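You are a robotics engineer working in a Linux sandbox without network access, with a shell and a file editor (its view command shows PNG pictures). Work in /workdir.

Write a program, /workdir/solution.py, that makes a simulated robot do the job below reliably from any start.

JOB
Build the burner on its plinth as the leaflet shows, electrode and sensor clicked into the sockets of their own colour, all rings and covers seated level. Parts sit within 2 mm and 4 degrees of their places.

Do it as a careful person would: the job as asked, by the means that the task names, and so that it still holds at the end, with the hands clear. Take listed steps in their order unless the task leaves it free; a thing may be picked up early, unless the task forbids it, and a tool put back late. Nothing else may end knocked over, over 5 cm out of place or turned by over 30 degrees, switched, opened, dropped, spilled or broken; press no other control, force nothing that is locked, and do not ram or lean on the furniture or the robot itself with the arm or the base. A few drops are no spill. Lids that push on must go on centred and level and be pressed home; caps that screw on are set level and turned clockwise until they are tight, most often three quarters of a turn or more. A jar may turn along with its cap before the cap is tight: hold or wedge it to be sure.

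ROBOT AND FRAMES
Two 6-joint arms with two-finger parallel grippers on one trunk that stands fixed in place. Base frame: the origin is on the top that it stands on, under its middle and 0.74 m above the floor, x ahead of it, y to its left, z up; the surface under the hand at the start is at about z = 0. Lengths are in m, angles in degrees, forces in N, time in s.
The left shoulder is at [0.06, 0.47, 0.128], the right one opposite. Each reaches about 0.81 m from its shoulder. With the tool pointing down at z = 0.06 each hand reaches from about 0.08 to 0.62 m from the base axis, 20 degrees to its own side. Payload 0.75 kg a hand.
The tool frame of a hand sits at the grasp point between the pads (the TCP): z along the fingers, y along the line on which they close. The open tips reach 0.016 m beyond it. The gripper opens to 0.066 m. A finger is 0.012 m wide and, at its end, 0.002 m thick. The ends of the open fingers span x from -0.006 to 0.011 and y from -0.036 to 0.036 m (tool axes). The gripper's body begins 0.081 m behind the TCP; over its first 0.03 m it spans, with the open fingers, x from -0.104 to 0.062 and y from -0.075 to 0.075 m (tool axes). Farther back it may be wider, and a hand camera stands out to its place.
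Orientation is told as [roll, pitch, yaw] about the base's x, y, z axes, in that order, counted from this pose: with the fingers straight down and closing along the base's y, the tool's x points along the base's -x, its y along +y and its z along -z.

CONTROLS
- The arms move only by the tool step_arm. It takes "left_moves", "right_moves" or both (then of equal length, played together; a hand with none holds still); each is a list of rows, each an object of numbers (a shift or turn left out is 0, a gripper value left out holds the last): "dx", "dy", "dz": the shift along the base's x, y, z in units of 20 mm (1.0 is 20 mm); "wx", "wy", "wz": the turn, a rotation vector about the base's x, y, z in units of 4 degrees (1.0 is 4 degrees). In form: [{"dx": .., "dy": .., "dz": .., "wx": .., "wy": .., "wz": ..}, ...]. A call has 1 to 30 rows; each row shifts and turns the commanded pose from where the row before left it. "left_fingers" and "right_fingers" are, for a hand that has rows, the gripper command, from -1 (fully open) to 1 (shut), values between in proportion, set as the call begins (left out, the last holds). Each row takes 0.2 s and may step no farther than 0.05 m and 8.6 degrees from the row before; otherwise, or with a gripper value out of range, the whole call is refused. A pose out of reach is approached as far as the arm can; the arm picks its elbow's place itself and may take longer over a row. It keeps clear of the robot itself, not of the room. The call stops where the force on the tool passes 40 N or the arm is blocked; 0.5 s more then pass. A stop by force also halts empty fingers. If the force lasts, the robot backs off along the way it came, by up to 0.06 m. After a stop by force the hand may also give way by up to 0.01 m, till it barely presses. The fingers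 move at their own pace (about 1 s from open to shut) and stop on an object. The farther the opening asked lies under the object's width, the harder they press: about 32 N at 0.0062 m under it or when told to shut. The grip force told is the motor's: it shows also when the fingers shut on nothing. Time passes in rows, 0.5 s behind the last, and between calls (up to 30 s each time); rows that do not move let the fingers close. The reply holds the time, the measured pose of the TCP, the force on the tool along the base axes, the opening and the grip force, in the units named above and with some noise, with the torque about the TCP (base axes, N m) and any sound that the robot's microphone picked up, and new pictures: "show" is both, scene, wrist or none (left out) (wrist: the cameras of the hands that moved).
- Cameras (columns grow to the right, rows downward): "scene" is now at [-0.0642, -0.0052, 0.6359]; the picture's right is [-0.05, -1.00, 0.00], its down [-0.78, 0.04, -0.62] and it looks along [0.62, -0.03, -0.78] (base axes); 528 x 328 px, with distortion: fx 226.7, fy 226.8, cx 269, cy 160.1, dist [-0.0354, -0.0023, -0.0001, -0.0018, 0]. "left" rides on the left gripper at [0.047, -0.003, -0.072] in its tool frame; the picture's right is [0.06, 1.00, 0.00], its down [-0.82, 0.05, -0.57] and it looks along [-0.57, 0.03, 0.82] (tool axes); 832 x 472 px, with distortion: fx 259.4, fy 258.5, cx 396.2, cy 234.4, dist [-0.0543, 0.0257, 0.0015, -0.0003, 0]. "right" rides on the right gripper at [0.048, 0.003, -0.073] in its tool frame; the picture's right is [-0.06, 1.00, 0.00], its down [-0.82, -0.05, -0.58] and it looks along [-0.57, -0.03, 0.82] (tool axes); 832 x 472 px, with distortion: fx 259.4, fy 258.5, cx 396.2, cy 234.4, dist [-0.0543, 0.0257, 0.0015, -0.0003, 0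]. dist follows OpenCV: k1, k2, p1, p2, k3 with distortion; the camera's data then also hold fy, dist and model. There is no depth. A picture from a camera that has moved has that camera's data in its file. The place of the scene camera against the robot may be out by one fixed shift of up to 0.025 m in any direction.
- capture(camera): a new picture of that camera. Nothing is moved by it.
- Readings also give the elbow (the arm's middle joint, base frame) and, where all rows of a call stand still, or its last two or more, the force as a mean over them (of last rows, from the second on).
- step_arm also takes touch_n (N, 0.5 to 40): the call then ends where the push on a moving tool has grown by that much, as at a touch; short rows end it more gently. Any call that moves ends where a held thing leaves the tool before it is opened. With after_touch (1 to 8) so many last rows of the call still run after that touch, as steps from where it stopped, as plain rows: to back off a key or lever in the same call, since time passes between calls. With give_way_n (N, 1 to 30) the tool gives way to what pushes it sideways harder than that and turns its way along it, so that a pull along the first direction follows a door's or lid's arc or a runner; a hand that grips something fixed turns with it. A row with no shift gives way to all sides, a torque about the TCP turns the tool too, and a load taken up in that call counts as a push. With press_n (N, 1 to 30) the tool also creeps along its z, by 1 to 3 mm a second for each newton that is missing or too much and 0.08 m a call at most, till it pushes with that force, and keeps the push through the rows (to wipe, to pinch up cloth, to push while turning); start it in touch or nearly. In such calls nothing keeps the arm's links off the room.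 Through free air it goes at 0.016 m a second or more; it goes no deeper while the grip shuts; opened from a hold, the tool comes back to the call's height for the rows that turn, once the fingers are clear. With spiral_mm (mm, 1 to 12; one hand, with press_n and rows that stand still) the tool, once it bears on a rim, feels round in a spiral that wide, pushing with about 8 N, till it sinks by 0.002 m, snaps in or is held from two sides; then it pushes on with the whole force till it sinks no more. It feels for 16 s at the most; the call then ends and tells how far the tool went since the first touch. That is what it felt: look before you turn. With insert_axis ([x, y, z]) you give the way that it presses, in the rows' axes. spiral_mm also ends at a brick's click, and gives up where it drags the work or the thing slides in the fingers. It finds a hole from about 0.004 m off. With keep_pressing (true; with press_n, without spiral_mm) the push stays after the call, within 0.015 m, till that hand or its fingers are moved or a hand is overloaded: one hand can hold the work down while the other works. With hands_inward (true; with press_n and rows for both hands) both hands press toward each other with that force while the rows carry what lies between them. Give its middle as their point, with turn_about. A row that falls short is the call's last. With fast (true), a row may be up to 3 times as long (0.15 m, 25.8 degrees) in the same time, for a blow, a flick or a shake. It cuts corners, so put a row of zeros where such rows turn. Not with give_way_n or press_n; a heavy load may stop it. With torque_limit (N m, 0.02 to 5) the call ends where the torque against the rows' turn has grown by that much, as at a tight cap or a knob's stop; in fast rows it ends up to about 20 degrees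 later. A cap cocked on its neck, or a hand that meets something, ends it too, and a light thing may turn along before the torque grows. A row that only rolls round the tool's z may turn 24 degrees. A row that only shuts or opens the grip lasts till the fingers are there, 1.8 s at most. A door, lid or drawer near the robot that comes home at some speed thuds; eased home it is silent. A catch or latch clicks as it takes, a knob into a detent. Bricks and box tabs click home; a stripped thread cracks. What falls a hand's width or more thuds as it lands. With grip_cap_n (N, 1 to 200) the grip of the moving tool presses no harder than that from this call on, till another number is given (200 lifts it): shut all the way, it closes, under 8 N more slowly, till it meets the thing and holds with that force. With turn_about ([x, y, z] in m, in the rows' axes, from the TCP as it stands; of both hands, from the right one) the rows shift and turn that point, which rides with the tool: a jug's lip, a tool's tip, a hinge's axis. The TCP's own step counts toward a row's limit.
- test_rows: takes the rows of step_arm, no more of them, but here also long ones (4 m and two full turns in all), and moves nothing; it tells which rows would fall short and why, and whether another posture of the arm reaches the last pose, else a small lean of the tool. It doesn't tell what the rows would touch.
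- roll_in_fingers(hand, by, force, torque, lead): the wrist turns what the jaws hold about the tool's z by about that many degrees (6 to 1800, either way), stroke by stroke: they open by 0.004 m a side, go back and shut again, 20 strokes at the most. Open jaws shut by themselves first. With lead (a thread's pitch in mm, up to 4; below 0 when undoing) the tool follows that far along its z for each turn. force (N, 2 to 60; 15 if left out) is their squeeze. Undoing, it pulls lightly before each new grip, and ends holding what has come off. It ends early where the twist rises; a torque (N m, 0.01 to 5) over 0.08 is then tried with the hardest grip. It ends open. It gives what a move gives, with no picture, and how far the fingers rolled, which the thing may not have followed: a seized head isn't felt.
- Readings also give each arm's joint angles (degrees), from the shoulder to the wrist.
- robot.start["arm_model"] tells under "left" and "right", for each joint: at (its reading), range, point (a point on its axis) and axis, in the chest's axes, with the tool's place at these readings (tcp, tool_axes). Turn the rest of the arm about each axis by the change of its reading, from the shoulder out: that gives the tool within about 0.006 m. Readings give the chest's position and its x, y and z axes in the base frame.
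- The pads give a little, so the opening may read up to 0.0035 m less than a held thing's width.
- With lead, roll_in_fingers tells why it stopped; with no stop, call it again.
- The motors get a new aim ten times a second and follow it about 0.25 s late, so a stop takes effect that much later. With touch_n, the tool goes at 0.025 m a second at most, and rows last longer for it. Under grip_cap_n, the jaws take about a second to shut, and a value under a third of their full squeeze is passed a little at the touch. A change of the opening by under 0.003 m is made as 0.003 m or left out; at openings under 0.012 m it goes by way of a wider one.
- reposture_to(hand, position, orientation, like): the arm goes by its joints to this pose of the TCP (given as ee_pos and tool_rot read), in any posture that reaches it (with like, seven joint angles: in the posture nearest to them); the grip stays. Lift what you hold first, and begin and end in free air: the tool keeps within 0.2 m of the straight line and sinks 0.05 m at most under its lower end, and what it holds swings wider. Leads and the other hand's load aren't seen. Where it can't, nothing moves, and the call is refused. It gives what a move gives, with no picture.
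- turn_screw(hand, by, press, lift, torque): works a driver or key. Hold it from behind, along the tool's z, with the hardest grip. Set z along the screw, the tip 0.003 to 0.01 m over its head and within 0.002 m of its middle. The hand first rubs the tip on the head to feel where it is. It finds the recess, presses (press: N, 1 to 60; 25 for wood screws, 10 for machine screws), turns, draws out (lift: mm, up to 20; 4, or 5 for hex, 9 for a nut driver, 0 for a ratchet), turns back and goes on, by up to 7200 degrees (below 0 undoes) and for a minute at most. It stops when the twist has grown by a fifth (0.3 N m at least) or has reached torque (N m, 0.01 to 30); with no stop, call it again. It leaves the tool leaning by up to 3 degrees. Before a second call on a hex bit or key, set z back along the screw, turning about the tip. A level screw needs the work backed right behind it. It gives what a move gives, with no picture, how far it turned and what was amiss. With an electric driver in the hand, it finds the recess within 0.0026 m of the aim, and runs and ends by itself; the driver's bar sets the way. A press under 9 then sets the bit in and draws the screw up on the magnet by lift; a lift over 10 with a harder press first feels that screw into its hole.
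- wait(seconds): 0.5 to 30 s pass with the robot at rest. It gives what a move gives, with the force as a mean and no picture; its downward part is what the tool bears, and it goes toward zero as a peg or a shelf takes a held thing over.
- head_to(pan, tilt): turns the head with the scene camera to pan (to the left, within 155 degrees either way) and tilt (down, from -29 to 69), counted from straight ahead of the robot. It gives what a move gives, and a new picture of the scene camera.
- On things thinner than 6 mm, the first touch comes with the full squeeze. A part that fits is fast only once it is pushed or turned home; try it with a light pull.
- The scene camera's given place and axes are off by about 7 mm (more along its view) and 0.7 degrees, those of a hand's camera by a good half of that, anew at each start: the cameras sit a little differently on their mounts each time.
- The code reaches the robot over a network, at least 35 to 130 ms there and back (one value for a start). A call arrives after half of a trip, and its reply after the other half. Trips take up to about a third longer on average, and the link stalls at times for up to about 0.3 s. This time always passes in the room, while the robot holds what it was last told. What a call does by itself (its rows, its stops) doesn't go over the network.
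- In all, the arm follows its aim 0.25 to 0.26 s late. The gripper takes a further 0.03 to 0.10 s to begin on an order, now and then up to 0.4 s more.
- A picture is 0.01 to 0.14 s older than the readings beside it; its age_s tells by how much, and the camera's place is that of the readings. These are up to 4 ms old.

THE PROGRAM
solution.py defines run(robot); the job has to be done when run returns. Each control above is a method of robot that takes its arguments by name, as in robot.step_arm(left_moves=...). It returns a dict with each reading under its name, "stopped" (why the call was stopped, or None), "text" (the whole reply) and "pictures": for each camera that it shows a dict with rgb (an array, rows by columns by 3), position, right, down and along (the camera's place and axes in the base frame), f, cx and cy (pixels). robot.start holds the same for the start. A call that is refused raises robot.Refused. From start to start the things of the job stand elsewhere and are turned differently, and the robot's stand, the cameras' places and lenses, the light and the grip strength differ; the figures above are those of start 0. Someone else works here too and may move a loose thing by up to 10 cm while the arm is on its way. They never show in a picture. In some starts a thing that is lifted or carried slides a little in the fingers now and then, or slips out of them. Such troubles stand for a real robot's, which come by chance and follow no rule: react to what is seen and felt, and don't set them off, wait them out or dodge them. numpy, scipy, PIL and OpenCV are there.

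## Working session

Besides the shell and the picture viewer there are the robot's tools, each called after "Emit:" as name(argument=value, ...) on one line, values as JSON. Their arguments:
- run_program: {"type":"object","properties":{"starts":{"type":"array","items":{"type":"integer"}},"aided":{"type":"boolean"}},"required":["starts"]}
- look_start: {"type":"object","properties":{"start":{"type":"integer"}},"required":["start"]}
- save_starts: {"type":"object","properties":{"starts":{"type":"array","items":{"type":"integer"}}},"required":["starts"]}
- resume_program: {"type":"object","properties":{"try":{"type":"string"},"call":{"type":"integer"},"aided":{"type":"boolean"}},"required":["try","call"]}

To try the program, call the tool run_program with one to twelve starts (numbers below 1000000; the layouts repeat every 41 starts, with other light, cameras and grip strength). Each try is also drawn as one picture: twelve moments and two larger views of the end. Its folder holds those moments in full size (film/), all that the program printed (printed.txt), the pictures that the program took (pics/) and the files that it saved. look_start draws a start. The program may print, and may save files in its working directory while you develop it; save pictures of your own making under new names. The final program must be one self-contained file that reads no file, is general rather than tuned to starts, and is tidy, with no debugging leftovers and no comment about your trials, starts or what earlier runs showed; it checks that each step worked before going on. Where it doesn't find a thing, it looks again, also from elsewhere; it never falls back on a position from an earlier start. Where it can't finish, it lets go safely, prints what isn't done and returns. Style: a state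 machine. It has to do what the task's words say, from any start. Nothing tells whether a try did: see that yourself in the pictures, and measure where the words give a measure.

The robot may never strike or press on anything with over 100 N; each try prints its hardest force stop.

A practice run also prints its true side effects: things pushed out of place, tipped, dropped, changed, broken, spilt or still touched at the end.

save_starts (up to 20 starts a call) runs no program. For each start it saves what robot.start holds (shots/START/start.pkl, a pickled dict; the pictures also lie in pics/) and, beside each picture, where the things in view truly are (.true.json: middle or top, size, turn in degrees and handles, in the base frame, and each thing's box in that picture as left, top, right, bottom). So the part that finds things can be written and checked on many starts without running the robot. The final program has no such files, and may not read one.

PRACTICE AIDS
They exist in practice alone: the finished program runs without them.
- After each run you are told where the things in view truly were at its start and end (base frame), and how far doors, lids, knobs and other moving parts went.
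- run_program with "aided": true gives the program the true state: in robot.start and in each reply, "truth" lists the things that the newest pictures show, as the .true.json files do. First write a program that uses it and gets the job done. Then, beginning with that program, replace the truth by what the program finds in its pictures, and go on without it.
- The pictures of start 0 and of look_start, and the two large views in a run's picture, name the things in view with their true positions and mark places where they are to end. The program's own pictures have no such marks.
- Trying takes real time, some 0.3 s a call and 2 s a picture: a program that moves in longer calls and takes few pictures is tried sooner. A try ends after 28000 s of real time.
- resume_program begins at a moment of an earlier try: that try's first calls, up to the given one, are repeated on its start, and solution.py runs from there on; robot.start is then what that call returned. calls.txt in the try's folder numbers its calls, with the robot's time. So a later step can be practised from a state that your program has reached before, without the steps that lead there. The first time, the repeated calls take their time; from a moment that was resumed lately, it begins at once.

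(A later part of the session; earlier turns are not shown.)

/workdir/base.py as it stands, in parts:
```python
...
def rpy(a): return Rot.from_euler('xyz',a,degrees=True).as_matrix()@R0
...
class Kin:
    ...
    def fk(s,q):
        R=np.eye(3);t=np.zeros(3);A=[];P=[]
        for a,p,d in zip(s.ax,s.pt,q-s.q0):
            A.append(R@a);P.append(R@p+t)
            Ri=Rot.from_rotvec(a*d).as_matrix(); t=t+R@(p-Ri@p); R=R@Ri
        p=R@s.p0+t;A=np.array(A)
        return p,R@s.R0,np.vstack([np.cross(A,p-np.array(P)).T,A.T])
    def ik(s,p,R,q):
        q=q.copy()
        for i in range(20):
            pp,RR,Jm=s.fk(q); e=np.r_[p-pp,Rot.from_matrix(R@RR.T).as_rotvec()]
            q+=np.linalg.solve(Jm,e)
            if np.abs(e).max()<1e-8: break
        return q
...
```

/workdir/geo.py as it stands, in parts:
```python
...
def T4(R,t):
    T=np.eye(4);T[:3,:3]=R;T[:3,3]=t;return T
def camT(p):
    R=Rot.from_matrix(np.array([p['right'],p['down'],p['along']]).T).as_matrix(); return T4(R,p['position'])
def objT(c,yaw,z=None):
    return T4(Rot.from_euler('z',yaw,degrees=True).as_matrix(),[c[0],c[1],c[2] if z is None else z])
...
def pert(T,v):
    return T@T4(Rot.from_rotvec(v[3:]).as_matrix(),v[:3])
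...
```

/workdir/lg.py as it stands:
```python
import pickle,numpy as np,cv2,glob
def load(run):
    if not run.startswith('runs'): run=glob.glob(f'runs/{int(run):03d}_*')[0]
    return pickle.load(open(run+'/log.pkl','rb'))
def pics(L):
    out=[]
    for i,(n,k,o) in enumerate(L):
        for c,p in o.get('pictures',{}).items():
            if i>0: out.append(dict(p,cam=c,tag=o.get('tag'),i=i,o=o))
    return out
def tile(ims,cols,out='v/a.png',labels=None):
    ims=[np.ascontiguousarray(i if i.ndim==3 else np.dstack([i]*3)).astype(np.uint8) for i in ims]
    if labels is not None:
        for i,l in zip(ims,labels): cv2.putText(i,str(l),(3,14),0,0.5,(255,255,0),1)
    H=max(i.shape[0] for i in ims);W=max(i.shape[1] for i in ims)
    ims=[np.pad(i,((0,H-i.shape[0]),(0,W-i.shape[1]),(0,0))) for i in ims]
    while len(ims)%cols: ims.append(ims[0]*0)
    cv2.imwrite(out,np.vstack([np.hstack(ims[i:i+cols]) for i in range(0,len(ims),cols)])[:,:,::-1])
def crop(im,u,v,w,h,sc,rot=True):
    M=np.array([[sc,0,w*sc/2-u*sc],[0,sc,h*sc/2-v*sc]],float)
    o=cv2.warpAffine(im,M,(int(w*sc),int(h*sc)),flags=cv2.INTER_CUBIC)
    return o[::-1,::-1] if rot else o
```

Emit:
run_program(starts=[35,3])

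```text
start 35: the program crashed; ended at 67 s after 63 calls; force stops 0; side effects: none; picture: runs/008_start35/film.png
truly, at the start (base frame, m): burner plinth middle [0.3, -0.02, 0.023], turned -90.0 degrees; mixing tube middle [0.161, 0.04, 0.017], turned -127.0 degrees; spoked burner head middle [0.41, 0.2, 0.023], turned -50.0 degrees; brass flame ring middle [0.3, 0.325, 0.019], turned -90.0 degrees; black cover ring middle [0.42, -0.24, 0.019], turned 99.0 degrees; small brass crown middle [0.313, -0.357, 0.022], turned -111.0 degrees; small black cover middle [0.284, -0.188, 0.02], turned -108.0 degrees; spark electrode middle [0.435, -0.385, 0.036], turned -90.0 degrees; flame sensor middle [0.375, -0.385, 0.036], turned -90.0 degrees; burner parts board middle [0.34, -0.3, 0.012], turned -90.0 degrees; burner leaflet middle [0.615, 0.055, 0.133], turned -88.0 degrees; burner ring board middle [0.34, 0.26, 0.006], turned -90.0 degrees; teal t-shirt middle [0.245, -0.648, 0.022], its own corners (two of the hem, then the upper outer ends) [[0.268, -0.699, 0.003], [0.239, -0.644, 0.002], [0.307, -0.616, 0.001], [0.13, -0.692, 0.001]], the middle of its top edge [0.21, -0.603, 0.002], 22% lying open
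truly, at the end (base frame, m): burner plinth middle [0.3, -0.02, 0.023], turned -90.0 degrees; mixing tube middle [0.161, 0.04, 0.017], turned -127.0 degrees; spoked burner head middle [0.41, 0.2, 0.023], turned -50.0 degrees; brass flame ring middle [0.3, 0.325, 0.019], turned -90.0 degrees; black cover ring middle [0.42, -0.24, 0.019], turned 99.0 degrees; small brass crown middle [0.313, -0.357, 0.022], turned -111.0 degrees; small black cover middle [0.284, -0.188, 0.02], turned -108.0 degrees; spark electrode middle [0.435, -0.385, 0.036], turned -90.0 degrees; flame sensor middle [0.375, -0.385, 0.036], turned -90.0 degrees; burner ring board middle [0.34, 0.26, 0.006], turned -90.0 degrees; burner parts board middle [0.34, -0.3, 0.012], turned -90.0 degrees; burner leaflet middle [0.615, 0.055, 0.133], turned -88.0 degrees
left None go [0.3  0.35 0.28] -> [0.304, 0.3487, 0.2849] [-0.4, 0.2, 0.1] [9.3, -6.2, 5.2] None 3.0 3
right None go [ 0.3  -0.02  0.2 ] -> [0.3002, -0.0228, 0.1961] [0.3, 0.3, 49.6] [-9.2, -17.3, -7.4] None 6.0 6
right None go [ 0.3  -0.02  0.11] -> [0.2995, -0.0207, 0.1082] [0.0, 0.4, 50.2] [-6.0, -12.0, -4.2] None 8.3 8
Traceback (most recent call last):
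  File "solution.py", line 74, in run
    seq(f'dither{amp}',[c+W*amp*(1-.7*k/n)*(-1)**k for k in range(n)]+[c])
    ~~~^^^^^^^^^^^^^^^^^^^^^^^^^^^^^^^^^^^^^^^^^^^^^^^^^^^^^^^^^^^^^^^^^^^
  File "solution.py", line 67, in seq
    o=d.call('step_arm',right_moves=rows); rec.append((tag,cur[0].copy(),np.degrees(qm()-q0),np.array(o[h+'_contact_force']),np.array(o[h+'_ee_pos'])))
  File "solution.py", line 30, in call
    o=getattr(s.r,name)(**k); o['tag']=tag; o['wall']=time.time()-s.t0; s.log.append((name,k,o))
Refused: row 2 steps farther than a row can; nothing moved

start 3: the program crashed; ended at 66 s after 63 calls; force stops 0; side effects: none; picture: runs/008_start3/film.png
truly, at the start (base frame, m): burner plinth middle [0.3, -0.02, 0.023], turned -90.0 degrees; mixing tube middle [0.155, -0.019, 0.017], turned 30.0 degrees; spoked burner head middle [0.462, 0.286, 0.023], turned -7.0 degrees; brass flame ring middle [0.289, 0.401, 0.019], turned 132.0 degrees; black cover ring middle [0.385, -0.295, 0.019], turned -179.0 degrees; small brass crown middle [0.207, -0.434, 0.022], turned 33.0 degrees; small black cover middle [0.244, -0.223, 0.02], turned 78.0 degrees; spark electrode middle [0.419, -0.378, 0.036], turned -89.0 degrees; flame sensor middle [0.359, -0.379, 0.036], turned -89.0 degrees; burner parts board middle [0.322, -0.295, 0.012], turned -89.0 degrees; burner ring board middle [0.34, 0.26, 0.006], turned -90.0 degrees; burner leaflet middle [0.618, -0.029, 0.133], turned -91.0 degrees
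truly, at the end (base frame, m): burner plinth middle [0.3, -0.02, 0.023], turned -90.0 degrees; mixing tube middle [0.155, -0.019, 0.017], turned 30.0 degrees; spoked burner head middle [0.462, 0.286, 0.023], turned -7.0 degrees; brass flame ring middle [0.289, 0.401, 0.019], turned 132.0 degrees; black cover ring middle [0.385, -0.295, 0.019], turned -179.0 degrees; small brass crown middle [0.207, -0.434, 0.022], turned 33.0 degrees; small black cover middle [0.244, -0.223, 0.02], turned 78.0 degrees; spark electrode middle [0.419, -0.378, 0.036], turned -89.0 degrees; flame sensor middle [0.359, -0.379, 0.036], turned -89.0 degrees; burner parts board middle [0.322, -0.295, 0.012], turned -89.0 degrees; burner ring board middle [0.34, 0.26, 0.006], turned -90.0 degrees; burner leaflet middle [0.618, -0.029, 0.133], turned -91.0 degrees
left None go [0.3  0.35 0.28] -> [0.3014, 0.3479, 0.2859] [-0.5, 0.4, 0.2] [9.1, -5.7, 5.3] None 3.2 3
right None go [ 0.3  -0.02  0.2 ] -> [0.3012, -0.0213, 0.1997] [0.4, 0.4, 49.5] [-4.7, -10.9, -2.2] None 5.7 6
right None go [ 0.3  -0.02  0.11] -> [0.3005, -0.0188, 0.1013] [-0.3, 0.7, 50.3] [7.9, 15.3, -0.6] None 8.1 8
Traceback (most recent call last):
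  File "solution.py", line 74, in run
    seq(f'dither{amp}',[c+W*amp*(1-.7*k/n)*(-1)**k for k in range(n)]+[c])
    ~~~^^^^^^^^^^^^^^^^^^^^^^^^^^^^^^^^^^^^^^^^^^^^^^^^^^^^^^^^^^^^^^^^^^^
  File "solution.py", line 67, in seq
    o=d.call('step_arm',right_moves=rows); rec.append((tag,cur[0].copy(),np.degrees(qm()-q0),np.array(o[h+'_contact_force']),np.array(o[h+'_ee_pos'])))
  File "solution.py", line 30, in call
    o=getattr(s.r,name)(**k); o['tag']=tag; o['wall']=time.time()-s.t0; s.log.append((name,k,o))
Refused: row 2 steps farther than a row can; nothing moved
```

```bash
cd /workdir; cat > plot.py <<'E'
import numpy as np,cv2
def plot(series,w=320,h=260,title='',eq=False):
    im=np.full((h,w,3),255,np.uint8);A=np.vstack([np.c_[x,y] for x,y,*_ in series]);lo,hi=A.min(0),A.max(0);sp=np.maximum(hi-lo,1e-9)
    f=lambda x,y:np.c_[10+(np.array(x)-lo[0])/sp[0]*(w-20),h-22-(np.array(y)-lo[1])/sp[1]*(h-44)].astype(np.int32)
    cols=[(0,0,255),(255,0,0),(0,150,0),(200,0,200),(0,150,150),(0,0,0),(200,120,0)]
    for i,(x,y,*m) in enumerate(series):
        P=f(x,y)
        if not m: cv2.polylines(im,[P],False,cols[i%7],1,cv2.LINE_AA)
        for p in P: cv2.circle(im,tuple(int(v) for v in p),2,cols[i%7],-1)
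    cv2.putText(im,f'{title} y {lo[1]:.2f}..{hi[1]:.2f}',(4,14),0,.45,(0,0,0));cv2.putText(im,f'x {lo[0]:.2f}..{hi[0]:.2f}',(4,h-5),0,.45,(0,0,0))
    cv2.rectangle(im,(0,0),(w-1,h-1),(99,99,99));return im
E
python3 -c "
from lg import *
from plot import plot
import glob
ims=[]
for r in sorted(glob.glob('runs/*/rec.pkl')):
    R=pickle.load(open(r,'rb'));print(r)
    for j in range(6):
        S=[]
        for t in('ramp','dither1.3','dither2'):
            x=np.array([a[1][j] for a in R if a[0]==t]);y=np.array([a[2][j] for a in R if a[0]==t])
            S.append((x,y) if t=='ramp' else (x,y,1))
            if t!='ramp': print(j,t,np.mean(x-y).round(2),np.std(x-y).round(2),end=' | ')
        print();ims.append(plot(S,title=f'j{j}'))
tile(ims,6)
"
```

```text
runs/008_start3/rec.pkl
0 dither1.3 -0.15 0.08 | 0 dither2 nan nan | 
1 dither1.3 1.99 0.31 | 1 dither2 nan nan | 
2 dither1.3 -2.06 0.27 | 2 dither2 nan nan | 
3 dither1.3 -0.0 0.07 | 3 dither2 nan nan | 
4 dither1.3 0.83 0.21 | 4 dither2 nan nan | 
5 dither1.3 -0.2 0.1 | 5 dither2 nan nan | 
runs/008_start35/rec.pkl
0 dither1.3 -0.23 0.05 | 0 dither2 nan nan | 
1 dither1.3 -0.28 0.26 | 1 dither2 nan nan | 
2 dither1.3 0.25 0.25 | 2 dither2 nan nan | 
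3 dither1.3 0.31 0.1 | 3 dither2 nan nan | 
4 dither1.3 0.12 0.11 | 4 dither2 nan nan | 
5 dither1.3 -0.25 0.07 | 5 dither2 nan nan | 
numpy/_core/fromnumeric.py:3860: RuntimeWarning: Mean of empty slice.
  return _methods._mean(a, axis=axis, dtype=dtype,
numpy/_core/_methods.py:144: RuntimeWarning: invalid value encountered in scalar divide
  ret = ret.dtype.type(ret / rcount)
numpy/_core/_methods.py:222: RuntimeWarning: Degrees of freedom <= 0 for slice
  ret = _var(a, axis=axis, dtype=dtype, out=out, ddof=ddof,
numpy/_core/_methods.py:180: RuntimeWarning: invalid value encountered in divide
  arrmean = um.true_divide(arrmean, div, out=arrmean,
numpy/_core/_methods.py:214: RuntimeWarning: invalid value encountered in scalar divide
  ret = ret.dtype.type(ret / rcount)
```

View /workdir/v/a.png

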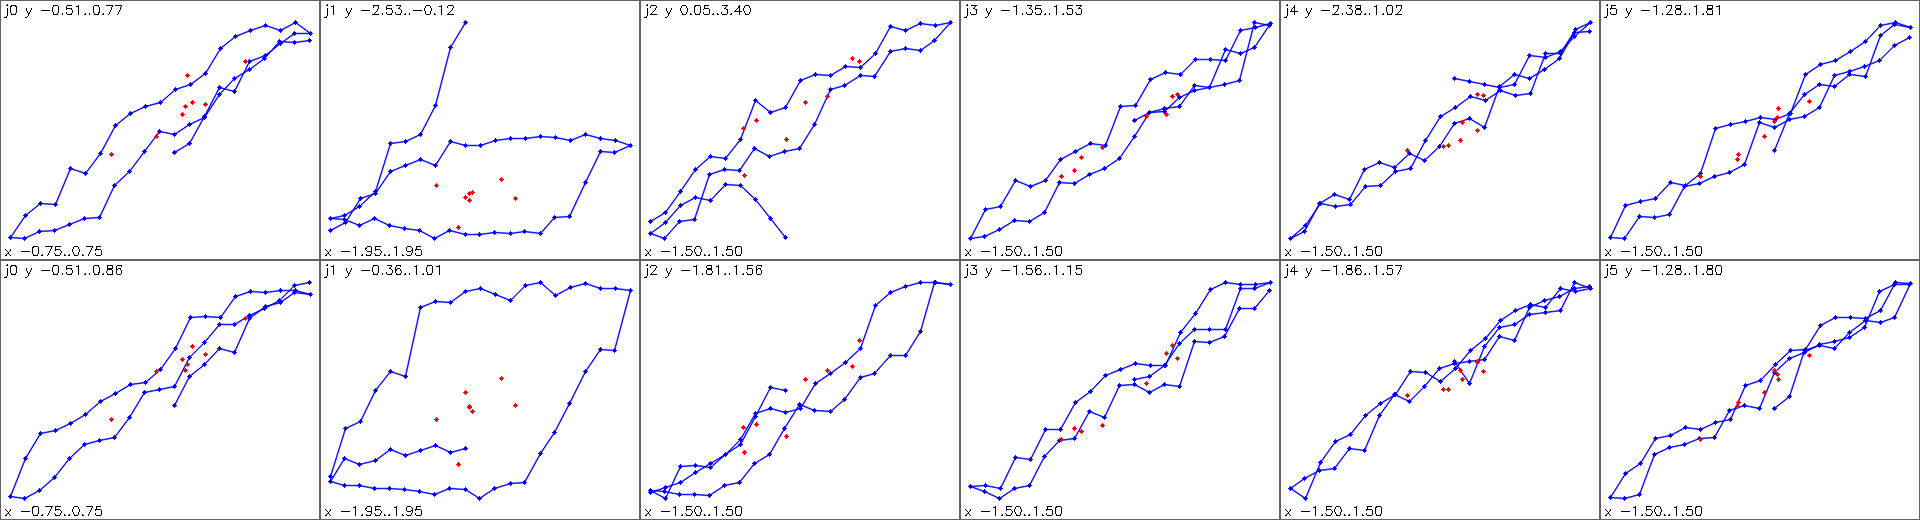

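```bash
cd /workdir; cat > an2.py <<'E'
from base import *
import sys
np.set_printoptions(precision=2,suppress=True,linewidth=200)
def series(run,h,first=0):
    L=pickle.load(open(run+'/log.pkl','rb')); st=L[0][2]
    K=Kin(st,h); pc=np.array(st[h+'_ee_pos']);Rc=rpy(st[h+'_tool_rot']);out=[]
    for i,(n,k,o) in enumerate(L):
        if h+'_ee_pos' not in o: continue
        for r in k.get(h+'_moves',[]):
            pc=pc+.02*np.array([r.get(a,0) for a in('dx','dy','dz')]); Rc=Rot.from_rotvec(4*np.array([r.get(a,0) for a in('wx','wy','wz')]),degrees=True).as_matrix()@Rc
        q=np.radians(np.array(o[h+'_joint angles'])[J]); p,R,Jm=K.fk(q); qc=K.ik(pc,Rc,q)
        if i>=first: out.append((qc-q,np.r_[o[h+'_contact_force'],o[h+'_ft_torque']],Jm))
    return out
if __name__=='__main__':
  for run,f in(('runs/006_start0',8),('runs/008_start35',5),('runs/008_start3',5)):
    S=series(run,'right',f);X=np.array([np.r_[s[0],1] for s in S]);Y=np.array([s[1] for s in S])
    A=np.linalg.lstsq(X,Y,rcond=None)[0];print(run,'res',(Y-X@A).std(0))
    print('wrench per deg');print(A[:6].T*np.pi/180)
    print('-J^T A');print(-S[-1][2].T@A[:6].T)
E
python3 an2.py
```

```text
runs/006_start0 res [2.59 4.5  1.98 0.12 0.07 0.02]
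wrench per deg
[[ 11.44  -3.68   7.11  -8.25  -4.22  -5.04]
 [ 14.53  -6.51  12.2  -12.28  -7.   -10.32]
 [  6.17   1.49   7.16  -6.01  -3.6   -3.57]
 [ -0.4   -0.02  -0.27   0.14   0.46   0.28]
 [  0.31   0.01   0.15  -0.6   -0.29  -0.18]
 [  0.09   0.    -0.     0.01  -0.01   0.05]]
-J^T A
[[  68.34    2.83   -0.29  -27.39   -2.89   21.69]
 [ 144.84   43.34  185.24 -145.25  -70.74  -80.86]
 [ 303.51  -69.56  278.13 -260.42 -131.03 -183.19]
 [  20.89    1.89   -4.12   19.39    1.67   13.84]
 [ 178.89  -87.47  140.94 -142.34  -60.93 -110.45]
 [   4.54    0.14   -0.74    0.52    0.6     3.4 ]]
runs/008_start35 res [1.87 3.36 1.34 0.13 0.08 0.02]
wrench per deg
[[ 3.08 -2.21 10.52 -0.38 10.77 -3.78]
 [ 3.46 -4.24 22.51 -3.05 23.85 -6.05]
 [ 0.73  2.16  8.31 -1.64  7.52 -2.57]
 [-0.3  -0.02 -0.28  0.13 -0.2   0.29]
 [ 0.01  0.04  0.22 -0.11  0.14 -0.1 ]
 [ 0.03 -0.01 -0.05  0.02 -0.03 -0.01]]
-J^T A
[[  31.43    0.88  -28.73   30.71  -41.51  -15.61]
 [  10.65   56.07  251.08  -41.83  235.67  -65.91]
 [  57.83  -30.27  459.02  -57.62  469.62 -123.23]
 [  20.27   -1.6   -18.06   14.59  -20.33   -8.56]
 [  35.86  -57.01  264.41  -23.49  285.69  -64.3 ]
 [   1.81   -0.76   -3.28    1.06   -2.11   -0.64]]
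runs/008_start3 res [2.59 4.9  1.93 0.19 0.11 0.03]
wrench per deg
[[ -2.09  -3.45   7.1   -5.92  14.76  -1.33]
 [ -5.35  -6.39  14.32 -13.16  28.33  -3.95]
 [ -1.86   1.26   6.53  -5.76   9.57  -1.65]
 [ -0.23  -0.02  -0.11   0.45  -0.37   0.05]
 [ -0.06   0.01   0.14  -0.28   0.32  -0.13]
 [  0.06  -0.01  -0.02   0.04  -0.03   0.01]]
-J^T A
[[  15.19   -1.98   -9.87   23.45   -1.91   18.65]
 [ -69.67   28.41  196.41 -151.11  281.86  -45.85]
 [-120.47  -79.54  322.6  -266.37  575.9   -78.75]
 [  16.73   -0.75   -9.16   12.88   -8.79   12.72]
 [ -75.62  -84.19  174.6  -135.07  339.27  -41.17]
 [   3.46   -0.4    -1.29    2.25   -1.47    0.7 ]]
```

```bash
cd /workdir; cat > an3.py <<'E'
from geo import *
from base import Kin,rpy,J
import pickle
Ts,par=pickle.load(open('pl2.pkl','rb'))
L=load('7');P=pics(L);V=[P[i] for i in(1,2,3,4,5,6,7,10)];h='right';K=Kin(L[0][2],h)
O=objT([.3,-.02,0],-90)
D=[]
for p,T in zip(V,Ts):
    s=p['o']['state'];q=np.radians(np.array(s[h+'_joint angles'])[J]);q=K.ik(s[h+'_ee_pos'],rpy(s[h+'_tool_rot']),q)
    M=np.linalg.inv(T4(rpy(s[h+'_tool_rot']),s[h+'_ee_pos']))@camT(p);print(np.degrees(q),M[:3,3]*1000,Rot.from_matrix(M[:3,:3]).as_rotvec(degrees=True))
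    D.append((q,M,O@np.linalg.inv(T)))
def res(x):
    r=[]
    for q,M,C in D:
        p,R,_=K.fk(q+np.radians(x[:6]));E=T4(R,p)@pert(M,np.r_[x[6:9]/1000,np.radians(x[9:12])])
        r+=[(E[:3,3]-C[:3,3])*1000,Rot.from_matrix(E[:3,:3]@C[:3,:3].T).as_rotvec(degrees=True)*3]
    return np.concatenate(r+[x[:6]*.05,x[6:9]*.05,x[9:12]*1])
s=least_squares(res,np.zeros(12));print(s.x);print(s.fun[:48].reshape(-1,6)/[1,1,1,3,3,3])
E
python3 an3.py
```

```text
[64.17 30.01 60.56 -0.31 89.5  64.34] [ 47.43   2.48 -72.76] [-26.89 -28.43  90.21]
[61.54 33.83 66.89 -0.04 79.26 61.61] [ 47.38   2.72 -72.28] [-26.87 -28.51  90.17]
[61.73 34.29 66.33  0.32 79.92  1.73] [ 47.85   2.48 -72.27] [-26.83 -28.52  90.19]
[ 61.95  34.36  66.15   0.44  79.7  -58.47] [ 48.15   2.68 -72.04] [-26.84 -28.55  90.23]
[ 61.6   34.98  66.89   0.16  79.48 111.53] [ 47.37   2.76 -72.31] [-26.88 -28.51  90.26]
[ 62.18  15.86 100.45  -1.68  39.17   3.16] [ 48.17   2.56 -72.43] [-26.91 -28.46  90.22]
[ 63.36   2.71 126.62 -25.53   5.5   27.6 ] [ 48.19   2.61 -72.51] [-26.89 -28.47  90.27]
[ 61.86  59.17  15.44   0.65 121.12   1.89] [ 47.55   2.41 -72.33] [-26.9  -28.5   90.22]
[ 1.51  0.27 -0.27 -3.47 -0.79 -0.81  1.46 -0.24  2.51 -0.15 -0.13 -0.1 ]
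[[ 0.09 -0.1  -0.56 -0.03  0.02 -0.07]
 [-0.14  0.03  0.05  0.02 -0.07  0.  ]
 [-0.22 -0.09  0.14  0.01  0.02 -0.02]
 [-0.07 -0.26 -0.04  0.02 -0.04  0.02]
 [-0.05  0.17  0.12  0.01 -0.03  0.03]
 [ 0.08  0.1   0.64 -0.1   0.17  0.03]
 [ 0.16 -0.16  0.19  0.06 -0.   -0.03]
 [ 0.09 -0.04 -0.44  0.01 -0.07  0.1 ]]
```

```bash
cd /workdir; mkdir -p src; cat > src/a_math.py <<'E'
import cv2
import numpy as np
from scipy.spatial.transform import Rotation

MM = 0.001
DEG = np.pi / 180
UP = np.array([0.0, 0.0, 1.0])
FINGERS_DOWN = np.diag([-1.0, 1.0, -1.0])


# ---------------------------------------------------------------- rigid motions

def turn(vector):
    return cv2.Rodrigues(np.asarray(vector, float))[0]


def turn_vector(matrix):
    return Rotation.from_matrix(matrix).as_rotvec()


def pose(place=(0, 0, 0), axes=None):
    result = np.eye(4)
    result[:3, 3] = place
    if axes is not None:
        result[:3, :3] = axes
    return result


def level_pose(x, y, z, yaw=0.0):
    return pose((x, y, z), turn(UP * yaw))


def hand_pose(place, yaw, pitch=0.0):
    return pose(place, turn(UP * yaw) @ turn([0, pitch, 0]) @ FINGERS_DOWN)


def inverse(frame):
    return pose(-frame[:3, :3].T @ frame[:3, 3], frame[:3, :3].T)


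def carry(frame, points):
    return np.asarray(points, float) @ frame[:3, :3].T + frame[:3, 3]


def nudged(frame, step):
    """The frame shifted by step[:3] and turned about its origin by step[3:], both in the outer axes."""
    return pose(frame[:3, 3] + step[:3], turn(step[3:]) @ frame[:3, :3])


def shifted(frame, shift):
    return pose(frame[:3, 3] + shift, frame[:3, :3])


def gap(goal, frame):
    """The step for which nudged(frame, step) is the goal."""
    return np.r_[goal[:3, 3] - frame[:3, 3], turn_vector(goal[:3, :3] @ frame[:3, :3].T)]


def cross_matrix(v):
    return np.array([[0, -v[2], v[1]], [v[2], 0, -v[0]], [-v[1], v[0], 0.0]])


def wrap(angle):
    return (angle + np.pi) % (2 * np.pi) - np.pi


def yaw_of(frame):
    return np.arctan2(frame[1, 0], frame[0, 0])


def tilt_of(frame):
    return np.arccos(np.clip(frame[2, 2], -1, 1))


def unit(v):
    return v / (np.linalg.norm(v, axis=-1, keepdims=True) + 1e-12)


def squared_up(columns):
    return Rotation.from_matrix(np.array(columns, float).T).as_matrix()

E
cat > armx.py <<'E'
import pickle,time
J=[0,1,3,4,5,6]
class Link:
    def __init__(s,robot):
        s.r=robot; s.last=robot.start; s.log=[('start',{},robot.start)]; s.t0=time.time(); s.T={t['name']:t for t in robot.start.get('truth',[])}; s.txt=open('notes.txt','w')
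    def call(s,name,tag='',**k):
        o=getattr(s.r,name)(**k); o['tag']=tag; o['wall']=time.time()-s.t0; s.log.append((name,k,o))
        if 'left_ee_pos' in o: s.last=o
        for t in o.get('truth',[]): s.T[t['name']]=t
        return o
    def say(s,*a): print(len(s.log)-1,s.last['clock'],*a,file=s.txt,flush=True)
    def save(s): pickle.dump(s.log,open('log.pkl','wb'))
class Arm:
    PLAY=np.array([.2,1.2,.35,.2,.15,.2])*DEG
    JUMP=np.array([.06,.15,.13,.1,.1,.1])*DEG
    STIFF=np.array([140,130,150,70,70,70.])
    def __init__(s,link,side,start):
        s.link=link; s.side=side; m=start['arm_model'][side]; c=np.array(start['chest position'])
        s.q0=np.array(m['at'])[J]*DEG; s.pt=np.array(m['point'])[J]+c; s.ax=unit(np.array(m['axis'])[J]); s.rng=np.array(m['range'])[J]*DEG
        s.tool0=pose(np.array(m['tcp'])+c,squared_up(m['tool_axes'])); s.off=np.zeros(6); s.q=s.q0.copy(); s.read(); s.centre=s.q.copy(); s.v=-1
    def fk(s,q):
        R=np.eye(3);t=np.zeros(3);A=[];P=[]
        for a,p,d in zip(s.ax,s.pt,q-s.q0):
            A.append(R@a);P.append(R@p+t);Ri=turn(a*d);t=t+R@(p-Ri@p);R=R@Ri
        T=pose(t,R)@s.tool0;A=np.array(A)
        return T,np.vstack([np.cross(A,T[:3,3]-np.array(P)).T,A.T])
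    def true(s,q=None): return s.fk((s.q if q is None else q)+s.off)
    def ik(s,goal,q):
        for i in range(20):
            T,Jm=s.true(q);e=gap(goal,T)
            if np.abs(e).max()<1e-6: return q
            d=np.linalg.solve(Jm.T@Jm+1e-7*np.eye(6),Jm.T@e);q=q+d/max(1,np.abs(d).max()/.3)
        raise RuntimeError('ik')
    def read(s):
        o=s.link.last;q=np.array(o[s.side+'_joint angles'])[J]*DEG
        T=pose(o[s.side+'_ee_pos'],Rotation.from_euler('xyz',o[s.side+'_tool_rot'],degrees=True).as_matrix()@FINGERS_DOWN)
        F,Jm=s.fk(q);W=np.r_[[1/(.07*MM)]*3,[1/(.04*DEG)]*3]
        s.q=q+np.linalg.lstsq(np.vstack([Jm*W[:,None],np.eye(6)/(.04*DEG)]),np.r_[gap(T,F)*W,np.zeros(6)],rcond=None)[0]
    def send(s,centres,free=True,tag='',**k):
        rows=[]
        for c in centres:
            g=gap(s.fk(c)[0],s.fk(s.centre)[0]);n=int(max(np.linalg.norm(g[:3])/.049,np.linalg.norm(g[3:])/(8.4*DEG)))+1
            rows+=[dict(zip(('dx','dy','dz','wx','wy','wz'),(np.r_[g[:3]/.02,g[3:]/(4*DEG)]/n).tolist()))]*n;s.centre=np.array(c)
        while rows:
            o=s.link.call('step_arm',tag=tag,**{s.side+'_moves':rows[:30]},**(k if len(rows)<=30 else {}));rows=rows[30:]
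            x=[l for l in o['text'].split('\n') if not l.startswith(('left_','right_','chest','head','clock','left joints','right joints'))]
            if x or o['stopped']: s.link.say('!!',o['stopped'],x)
        s.read()
        if free: s.centre=s.q+np.clip(s.centre-s.q,-s.PLAY,s.PLAY)
        return o
    def move(s,*goals,step=.035,**k):
        s.read();T=s.true()[0];q=s.q;C=[]
        for G in goals:
            g=gap(G,T);n=int(max(np.linalg.norm(g[:3])/step,np.linalg.norm(g[3:])/(7.5*DEG)))+1
            for i in range(1,n+1):
                qn=s.ik(nudged(T,g*i/n),q);C.append(qn+s.PLAY*np.clip((qn-q)/(.1*DEG),-1,1));q=qn
            T=G
        return s.send(C,**k)
    def settle(s,goal,tol=(.5,1.2,.6),tries=8):
        W=1/np.array([tol[0]*MM]*2+[tol[1]*MM]+[tol[2]*DEG]*3);stuck=np.zeros(6);hist=[]
        for it in range(tries+1):
            T,Jm=s.true();e=gap(goal,T)*W;A=Jm*W[:,None];hist.append(round(float(max(np.hypot(*e[:2]),abs(e[2]),np.linalg.norm(e[3:]))),1))
            if hist[-1]<=1 or it==tries: break
            noise=(A*A).sum(0)*s.JUMP**2;best=(np.inf,)
            for m in range(1,64):
                use=np.array([m>>i&1 for i in range(6)],bool);d=np.zeros(6);d[use]=np.linalg.solve(A[:,use].T@A[:,use]+np.eye(use.sum())*.3/DEG**2,A[:,use].T@e)
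                c=((e-A@d)**2).sum()+noise[use].sum()*.5
                if c<best[0]: best=(c,d)
            d=best[1];sg=np.sign(d);q=s.q
            s.send([q+d+sg*(s.PLAY+np.where(stuck*sg>0,np.abs(stuck),0))])
            still=(sg!=0)&((s.q-q)*sg<.3*np.abs(d));stuck=np.where(still,np.where(stuck*sg>0,stuck,0)+sg*s.PLAY*.15,0)
        s.send([s.q]);e=gap(goal,s.true()[0]);s.link.say('settle',hist,np.round(e[:3]/MM,1),np.round(e[3:]/DEG,1))
    def grip(s,width,**k):
        o=s.link.call('step_arm',**{s.side+'_moves':[{}],s.side+'_fingers':float(np.clip(1-2*width/.066,-1,1))},**k);s.read()
        s.link.say('grip',width,o[s.side+'_opening'],o[s.side+'_gripper_force'],o['stopped'])
    def pic(s,tag):
        o=s.link.call('capture',tag=tag,camera=s.side);o['state']={k:v for k,v in s.link.last.items() if k not in('pictures','state')};return o['pictures'][s.side]
E
cat > ex5.py <<'E'
def run(robot):
    d=Link(robot);L=Arm(d,'left',robot.start);R=Arm(d,'right',robot.start)
    R.off=np.array([1.51,0.27,-0.27,-3.47,-0.79,-0.81])*DEG
    C=lambda n:np.array(d.T[n]['centre'])
    H=lambda p,y,pt=0:hand_pose(p,y*DEG,pt*DEG)
    park={L:H([.28,.36,.25],0),R:H([.28,-.36,.25],0)}
    def show(A,B,name,p,yaw,pre,syaw,cen):
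        sg=1 if A is L else -1
        A.move(H([p[0],p[1],.12],yaw));A.grip(pre);A.settle(H([p[0],p[1],.10],yaw),(2,3,1));A.pic('over '+name)
        A.move(H(p,yaw),step=.015);A.settle(H(p,yaw));A.pic('at '+name);A.grip(0);A.pic('shut '+name);T=A.true()[0]
        A.move(H([p[0],p[1],.15],yaw),step=.02);A.pic('held '+name)
        S=H([.33,.0+sg*.03,.22],syaw);A.move(S);A.settle(S,(2,3,1))
        c=carry(S,cen);vy=sg*70;u=np.array([np.cos(vy*DEG),np.sin(vy*DEG),0]);far=.075 if abs(cen[1])>.02 else .045
        for dz in(.03,-.02):
            B.move(H(c-u*(far+.06)+UP*dz,vy,-75));B.move(H(c-u*far+UP*dz,vy,-75));B.pic('side '+name)
        A.pic('held2 '+name)
        B.move(H(c-u*(far+.15)+UP*.03,vy,-75))
        A.move(H([p[0],p[1],.13],yaw));A.move(shifted(T,UP*.02),step=.02);A.settle(shifted(T,UP*.01));A.move(T,step=.005);A.settle(T);A.grip(pre);A.move(H([p[0],p[1],.15],yaw),step=.02);A.grip(.066);A.pic('after '+name)
    try:
        R.move(park[R])
        for x,z,yaw,pt in((.3,.15,0,0),(.3,.1,-60,0),(.3,.1,-140,0),(.3,.1,30,0),(.28,.1,-50,-25),(.31,.1,-50,20)):
            L.move(H([x,-.02,z],yaw,pt));L.settle(H([x,-.02,z],yaw,pt));L.pic('plinth')
        L.move(park[L])
        c=C('spark electrode');show(R,L,'pin',[c[0],c[1],.047],0,.03,20,[0,0,.015])
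        c=C('small brass crown');show(R,L,'crown',[c[0],c[1],.036],30,.066,20,[0,0,.015])
        c=C('small black cover');show(R,L,'cover',[c[0],c[1],.031],0,.066,20,[0,0,.01])
        c=C('black cover ring');R.move(H([c[0],c[1],.08],0));R.pic('x');c=C('black cover ring');show(R,L,'black',[c[0],c[1]-.052,.031],0,.045,20,[0,.052,.01])
        L.move(park[L]);R.move(park[R])
        c=C('mixing tube');show(L,R,'tube',[c[0],c[1],.036],0,.06,-20,[0,0,.018])
        c=C('brass flame ring');show(L,R,'brass',[c[0],c[1]+.054,.033],0,.045,-20,[0,-.054,.012])
        c=C('spoked burner head');show(L,R,'head',[c[0],c[1]+.051,.035],0,.04,-20,[0,-.051,.012])
    finally:
        d.save()
E
cat src/a_math.py armx.py ex5.py > solution.py
```

```text
(no output)
```

Emit:
run_program(starts=[35], aided=true)

```text
start 35: the program crashed; ended at 42 s after 43 calls; force stops 0; side effects: none; picture: runs/009_start35/film.png
truly, at the start (base frame, m): burner plinth middle [0.3, -0.02, 0.023], turned -90.0 degrees; mixing tube middle [0.161, 0.04, 0.017], turned -127.0 degrees; spoked burner head middle [0.41, 0.2, 0.023], turned -50.0 degrees; brass flame ring middle [0.3, 0.325, 0.019], turned -90.0 degrees; black cover ring middle [0.42, -0.24, 0.019], turned 99.0 degrees; small brass crown middle [0.313, -0.357, 0.022], turned -111.0 degrees; small black cover middle [0.284, -0.188, 0.02], turned -108.0 degrees; spark electrode middle [0.435, -0.385, 0.036], turned -90.0 degrees; flame sensor middle [0.375, -0.385, 0.036], turned -90.0 degrees; burner parts board middle [0.34, -0.3, 0.012], turned -90.0 degrees; burner leaflet middle [0.615, 0.055, 0.133], turned -88.0 degrees; burner ring board middle [0.34, 0.26, 0.006], turned -90.0 degrees; teal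 t-shirt middle [0.245, -0.648, 0.022], its own corners (two of the hem, then the upper outer ends) [[0.268, -0.699, 0.003], [0.239, -0.644, 0.002], [0.307, -0.616, 0.001], [0.13, -0.692, 0.001]], the middle of its top edge [0.21, -0.603, 0.002], 22% lying open
truly, at the end (base frame, m): burner plinth middle [0.3, -0.02, 0.023], turned -90.0 degrees; mixing tube middle [0.161, 0.04, 0.017], turned -127.0 degrees; spoked burner head middle [0.41, 0.2, 0.023], turned -50.0 degrees; brass flame ring middle [0.3, 0.325, 0.019], turned -90.0 degrees; black cover ring middle [0.42, -0.24, 0.019], turned 99.0 degrees; small brass crown middle [0.313, -0.357, 0.022], turned -111.0 degrees; small black cover middle [0.284, -0.188, 0.02], turned -108.0 degrees; spark electrode middle [0.435, -0.385, 0.036], turned -90.0 degrees; flame sensor middle [0.375, -0.385, 0.036], turned -90.0 degrees; burner parts board middle [0.34, -0.3, 0.012], turned -90.0 degrees; burner ring board middle [0.34, 0.26, 0.006], turned -90.0 degrees; burner leaflet middle [0.615, 0.055, 0.133], turned -88.0 degrees; teal t-shirt middle [0.245, -0.648, 0.022], its own corners (two of the hem, then the upper outer ends) [[0.268, -0.699, 0.003], [0.239, -0.644, 0.002], [0.307, -0.616, 0.001], [0.13, -0.692, 0.001]], the middle of its top edge [0.21, -0.603, 0.002], 22% lying open
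Traceback (most recent call last):
  File "solution.py", line 180, in run
    L.move(H([x,-.02,z],yaw,pt));L.settle(H([x,-.02,z],yaw,pt));L.pic('plinth')
    ~~~~~~^^^^^^^^^^^^^^^^^^^^^^
  File "solution.py", line 137, in move
    qn=s.ik(nudged(T,g*i/n),q);C.append(qn+s.PLAY*np.clip((qn-q)/(.1*DEG),-1,1));q=qn
  File "solution.py", line 114, in ik
    raise RuntimeError('ik')
RuntimeError: ik
```

```bash
cd /workdir; cat $(ls -d runs/* | tail -1)/notes.txt | sed 's/  */ /g' | cut -c1-200
```

```text
11 9.9 settle [5.4, 6.1, 4.4, 2.6, 3.3, 1.7, 3.1, 3.8, 1.0] [-1. 1. -0.] [0.2 0.6 0. ]
18 16.2 settle [5.0, 5.0, 1.2, 2.3, 0.9] [-0.7 0.6 -0.2] [ 0.1 -0.3 -0. ]
28 25.4 settle [8.2, 5.3, 3.1, 3.0, 2.6, 2.2, 1.6, 0.9] [-0.2 -0. 1.3] [-0.2 0.1 0. ]
35 34.7 settle [12.9, 5.3, 11.5, 1.6, 0.8] [-0.4 0.1 3.3] [-0.5 0.3 -0. ]
42 41.6 settle [4.2, 6.1, 2.2, 1.7, 0.7] [-0.2 -0.1 -0.6] [ 0.1 -0.4 -0. ]
```

```bash
cd /workdir; cat > an4.py <<'E'
import sys
exec(open('src/a_math.py').read());exec(open('armx.py').read())
from lg import load
np.set_printoptions(precision=2,suppress=True,linewidth=200,floatmode='fixed',sign=' ')
class FL: pass
def series(run,h):
    L=load(run);l=FL();l.last=L[0][2];A=Arm(l,h,l.last);C=A.fk(A.q)[0];out=[]
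    for i,(n,k,o) in enumerate(L):
        if h+'_ee_pos' not in o: continue
        for r in k.get(h+'_moves',[]): C=nudged(C,np.array([r.get(a,0) for a in('dx','dy','dz','wx','wy','wz')])*np.r_[[.02]*3,[4*DEG]*3])
        l.last=o;A.read();out.append((i,A.ik(C,A.q)/DEG,A.q/DEG,len(k.get(h+'_moves',[])),o))
    return out
if __name__=='__main__':
    S=series(sys.argv[1],sys.argv[2])
    for a,b in zip(S,S[1:]):
        if int(sys.argv[3])<=b[0]<=int(sys.argv[4]): print(b[0],b[3],'dc',np.clip(b[1]-a[1],-9,9),'dq',np.clip(b[2]-a[2],-9,9),'c-q',b[1]-b[2])
E
python3 an4.py 9 left 2 42 | sed 's/0\.00/   ./g; s/-   \./    ./g'
```

```text
2 4 dc [ 8.96  8.51  0.63 -0.02 -9.00  9.00] dq [ 8.99  7.03  2.30 -0.11 -9.00  9.00] c-q [-0.03  1.48 -1.67  0.09  0.35 -0.02]
3 1 dc [-0.35 -1.14 -0.83 -0.09 -0.12 -0.35] dq [-0.10  0.23 -1.81 -0.03  0.01 -0.01] c-q [-0.28  0.11 -0.69  0.04  0.22 -0.37]
4 1 dc [ 0.20  0.22  0.59 -0.41  0.57 -0.16] dq [-0.01  0.03  0.27 -0.64  0.21 -0.30] c-q [-0.08  0.29 -0.37  0.27  0.59 -0.23]
5 1 dc [-0.01  0.03  0.25  0.48  0.25  0.40] dq [ 0.01  0.03  0.79  0.44  0.06 -0.01] c-q [-0.10  0.29 -0.92  0.31  0.78  0.18]
6 1 dc [ 0.01  0.04 -0.76 -0.20  0.26  0.18] dq [-0.02 -0.03 -0.39  0.03  0.54  0.34] c-q [-0.07  0.36 -1.29  0.08  0.50  0.02]
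7 1 dc [-0.02 -0.02 -0.17  0.03 -0.35 -0.41] dq [ 0.01  0.02 -0.38 -0.08 -0.41 -0.20] c-q [-0.09  0.31 -1.08  0.19  0.56 -0.19]
8 1 dc [ 0.01     .  0.77  0.20  0.07  0.17] dq [-0.02 -0.03  0.95  0.07 -0.13     .] c-q [-0.07  0.35 -1.27  0.31  0.76 -0.02]
9 1 dc [-0.02 -0.02 -0.74 -0.20  0.20     .] dq [ 0.04 -0.01 -0.10  0.08  0.21 -0.02] c-q [-0.13  0.34 -1.90  0.04  0.75     .]
10 1 dc [ 0.04  0.03 -0.74 -0.25 -0.08 -0.03] dq [-0.02 -0.03 -0.33 -0.17 -0.20  0.03] c-q [-0.06  0.39 -2.31 -0.05  0.86 -0.05]
11 1 dc [-0.02 -0.05  0.39  0.16 -0.17  0.03] dq [-0.02 -0.03 -0.17 -0.01 -0.32 -0.01] c-q [-0.07  0.38 -1.76  0.12  1.02 -0.01]
13 8 dc [-0.33  0.09  9.00  0.99 -9.00 -9.00] dq [-0.69 -0.62  9.00  2.34 -8.56 -9.00] c-q [ 0.29  1.09 -0.93 -1.23 -0.08 -0.06]
14 1 dc [ 0.50 -0.74 -0.35 -1.74 -0.67  0.27] dq [ 0.22  0.03  0.32 -1.64 -1.22 -0.28] c-q [ 0.57  0.32 -1.60 -1.33  0.46  0.49]
15 1 dc [ 0.25  0.03  0.31  0.20  0.25  0.52] dq [ 0.23     .     . -0.03  0.40  0.22] c-q [ 0.58  0.35 -1.29 -1.10  0.31  0.80]
16 1 dc [-0.20  0.02 -0.55 -0.04  0.04  0.29] dq [-0.01     . -0.69  0.04  0.36  0.60] c-q [ 0.39  0.38 -1.14 -1.17 -0.02  0.49]
17 1 dc [-0.01 -0.03  0.72  0.04 -0.36 -0.35] dq [ 0.01     .  0.31     . -0.23 -0.24] c-q [ 0.37  0.35 -0.73 -1.13 -0.15  0.39]
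18 1 dc [ 0.01  0.01 -0.37     .  0.16  0.20] dq [-0.02  0.01  0.16 -0.01 -0.29 -0.01] c-q [ 0.40  0.36 -1.25 -1.12  0.30  0.59]
20 11 dc [-0.40 -1.43  2.17  1.13 -1.72 -9.00] dq [-0.28  0.04 -1.92  1.11  2.22 -9.00] c-q [ 0.29 -1.12  2.83 -1.09 -3.64 -0.06]
21 1 dc [ 0.38  0.96  1.55 -1.30 -1.77  0.37] dq [    .  0.47  1.41 -1.01 -1.46 -0.31] c-q [ 0.66 -0.63  2.98 -1.38 -3.95  0.61]
22 1 dc [ 0.44 -1.03 -0.20 -0.37 -0.17  0.44] dq [ 0.43  0.06  0.21 -0.42 -0.34  0.37] c-q [ 0.67 -1.72  2.57 -1.33 -3.78  0.68]
23 1 dc [-0.20 -0.59  0.24  0.13 -0.10  0.08] dq [    . -0.01     .  0.05     .     .] c-q [ 0.47 -2.30  2.81 -1.25 -3.88  0.76]
24 1 dc [ 0.01 -0.76  0.03  0.04 -0.02  0.11] dq [ 0.03 -0.01 -0.08 -0.01 -0.08  0.22] c-q [ 0.45 -3.04  2.91 -1.20 -3.82  0.66]
25 1 dc [ 0.03 -0.87 -0.07 -0.33  0.25 -0.38] dq [-0.01 -0.40 -0.12 -0.10  0.03 -0.31] c-q [ 0.49 -3.51  2.96 -1.43 -3.60  0.58]
26 1 dc [-0.01  1.17  0.54  0.19 -0.14  0.36] dq [    . -0.03  0.67     . -0.26  0.40] c-q [ 0.48 -2.32  2.82 -1.24 -3.48  0.54]
27 1 dc [    . -1.38 -0.01  0.01 -0.40 -0.35] dq [    . -0.04 -0.08 -0.03     . -0.20] c-q [ 0.48 -3.66  2.89 -1.21 -3.89  0.39]
28 1 dc [    .  1.15 -0.01 -0.03  0.13  0.18] dq [ 0.02 -0.13  0.27 -0.09 -0.32  0.01] c-q [ 0.46 -2.39  2.61 -1.14 -3.44  0.55]
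30 23 dc [-0.70  7.07 -9.00  2.01  9.00  9.00] dq [ 0.12  3.15 -8.96  0.08  8.53  9.00] c-q [-0.36  1.53 -1.90  0.78  0.68 -0.13]
31 1 dc [-0.14 -0.98  4.61 -0.17 -4.25 -0.37] dq [-0.03  0.30  3.31 -0.24 -3.35  0.04] c-q [-0.47  0.25 -0.60  0.86 -0.21 -0.53]
32 1 dc [ 0.20 -2.35  3.00 -0.19 -2.53 -0.15] dq [ 0.01 -0.79  3.19 -0.12 -2.65 -0.34] c-q [-0.29 -1.31 -0.79  0.79 -0.09 -0.35]
33 1 dc [ 0.01 -2.11  1.53  0.21 -1.44  0.40] dq [    . -2.03  1.31  0.10 -1.38  0.29] c-q [-0.28 -1.39 -0.56  0.90 -0.16 -0.25]
34 1 dc [    . -0.52  0.81 -0.19 -0.81 -0.14] dq [-0.02 -0.42  0.60  0.08 -0.69 -0.01] c-q [-0.26 -1.50 -0.36  0.63 -0.28 -0.38]
35 1 dc [-0.02  1.17 -0.30  0.07  0.09 -0.01] dq [    . -0.05  0.63 -0.12 -0.62  0.01] c-q [-0.28 -0.27 -1.29  0.82  0.44 -0.39]
37 12 dc [ 4.20 -9.00  9.00 -8.66 -9.00 -9.00] dq [ 3.75 -9.00  9.00 -6.60 -9.00 -9.00] c-q [ 0.17 -1.16 -0.08 -1.24 -0.65  0.82]
38 1 dc [ 0.61  1.19  1.24 -2.35 -2.07  1.89] dq [ 0.19 -0.15  1.33 -2.03 -2.30  1.22] c-q [ 0.59  0.18 -0.17 -1.56 -0.43  1.49]
39 1 dc [ 0.56  1.19 -0.23 -0.86  0.18  1.25] dq [ 0.52  0.03  0.17 -0.41 -0.38  0.78] c-q [ 0.63  1.34 -0.58 -2.01  0.13  1.95]
40 1 dc [-0.20 -1.19  0.16 -0.35  0.24  0.45] dq [-0.01 -0.02  0.02 -0.63  0.18  0.70] c-q [ 0.44  0.18 -0.44 -1.73  0.19  1.71]
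41 1 dc [-0.01 -0.03  0.02  0.40 -0.16 -0.34] dq [ 0.02     .  0.01  0.13  0.02  0.10] c-q [ 0.42  0.15 -0.42 -1.45  0.02  1.27]
42 1 dc [ 0.02     .     . -0.20  0.02  0.20] dq [    .     . -0.01  0.06     . -0.02] c-q [ 0.44  0.15 -0.41 -1.71  0.04  1.49]
```

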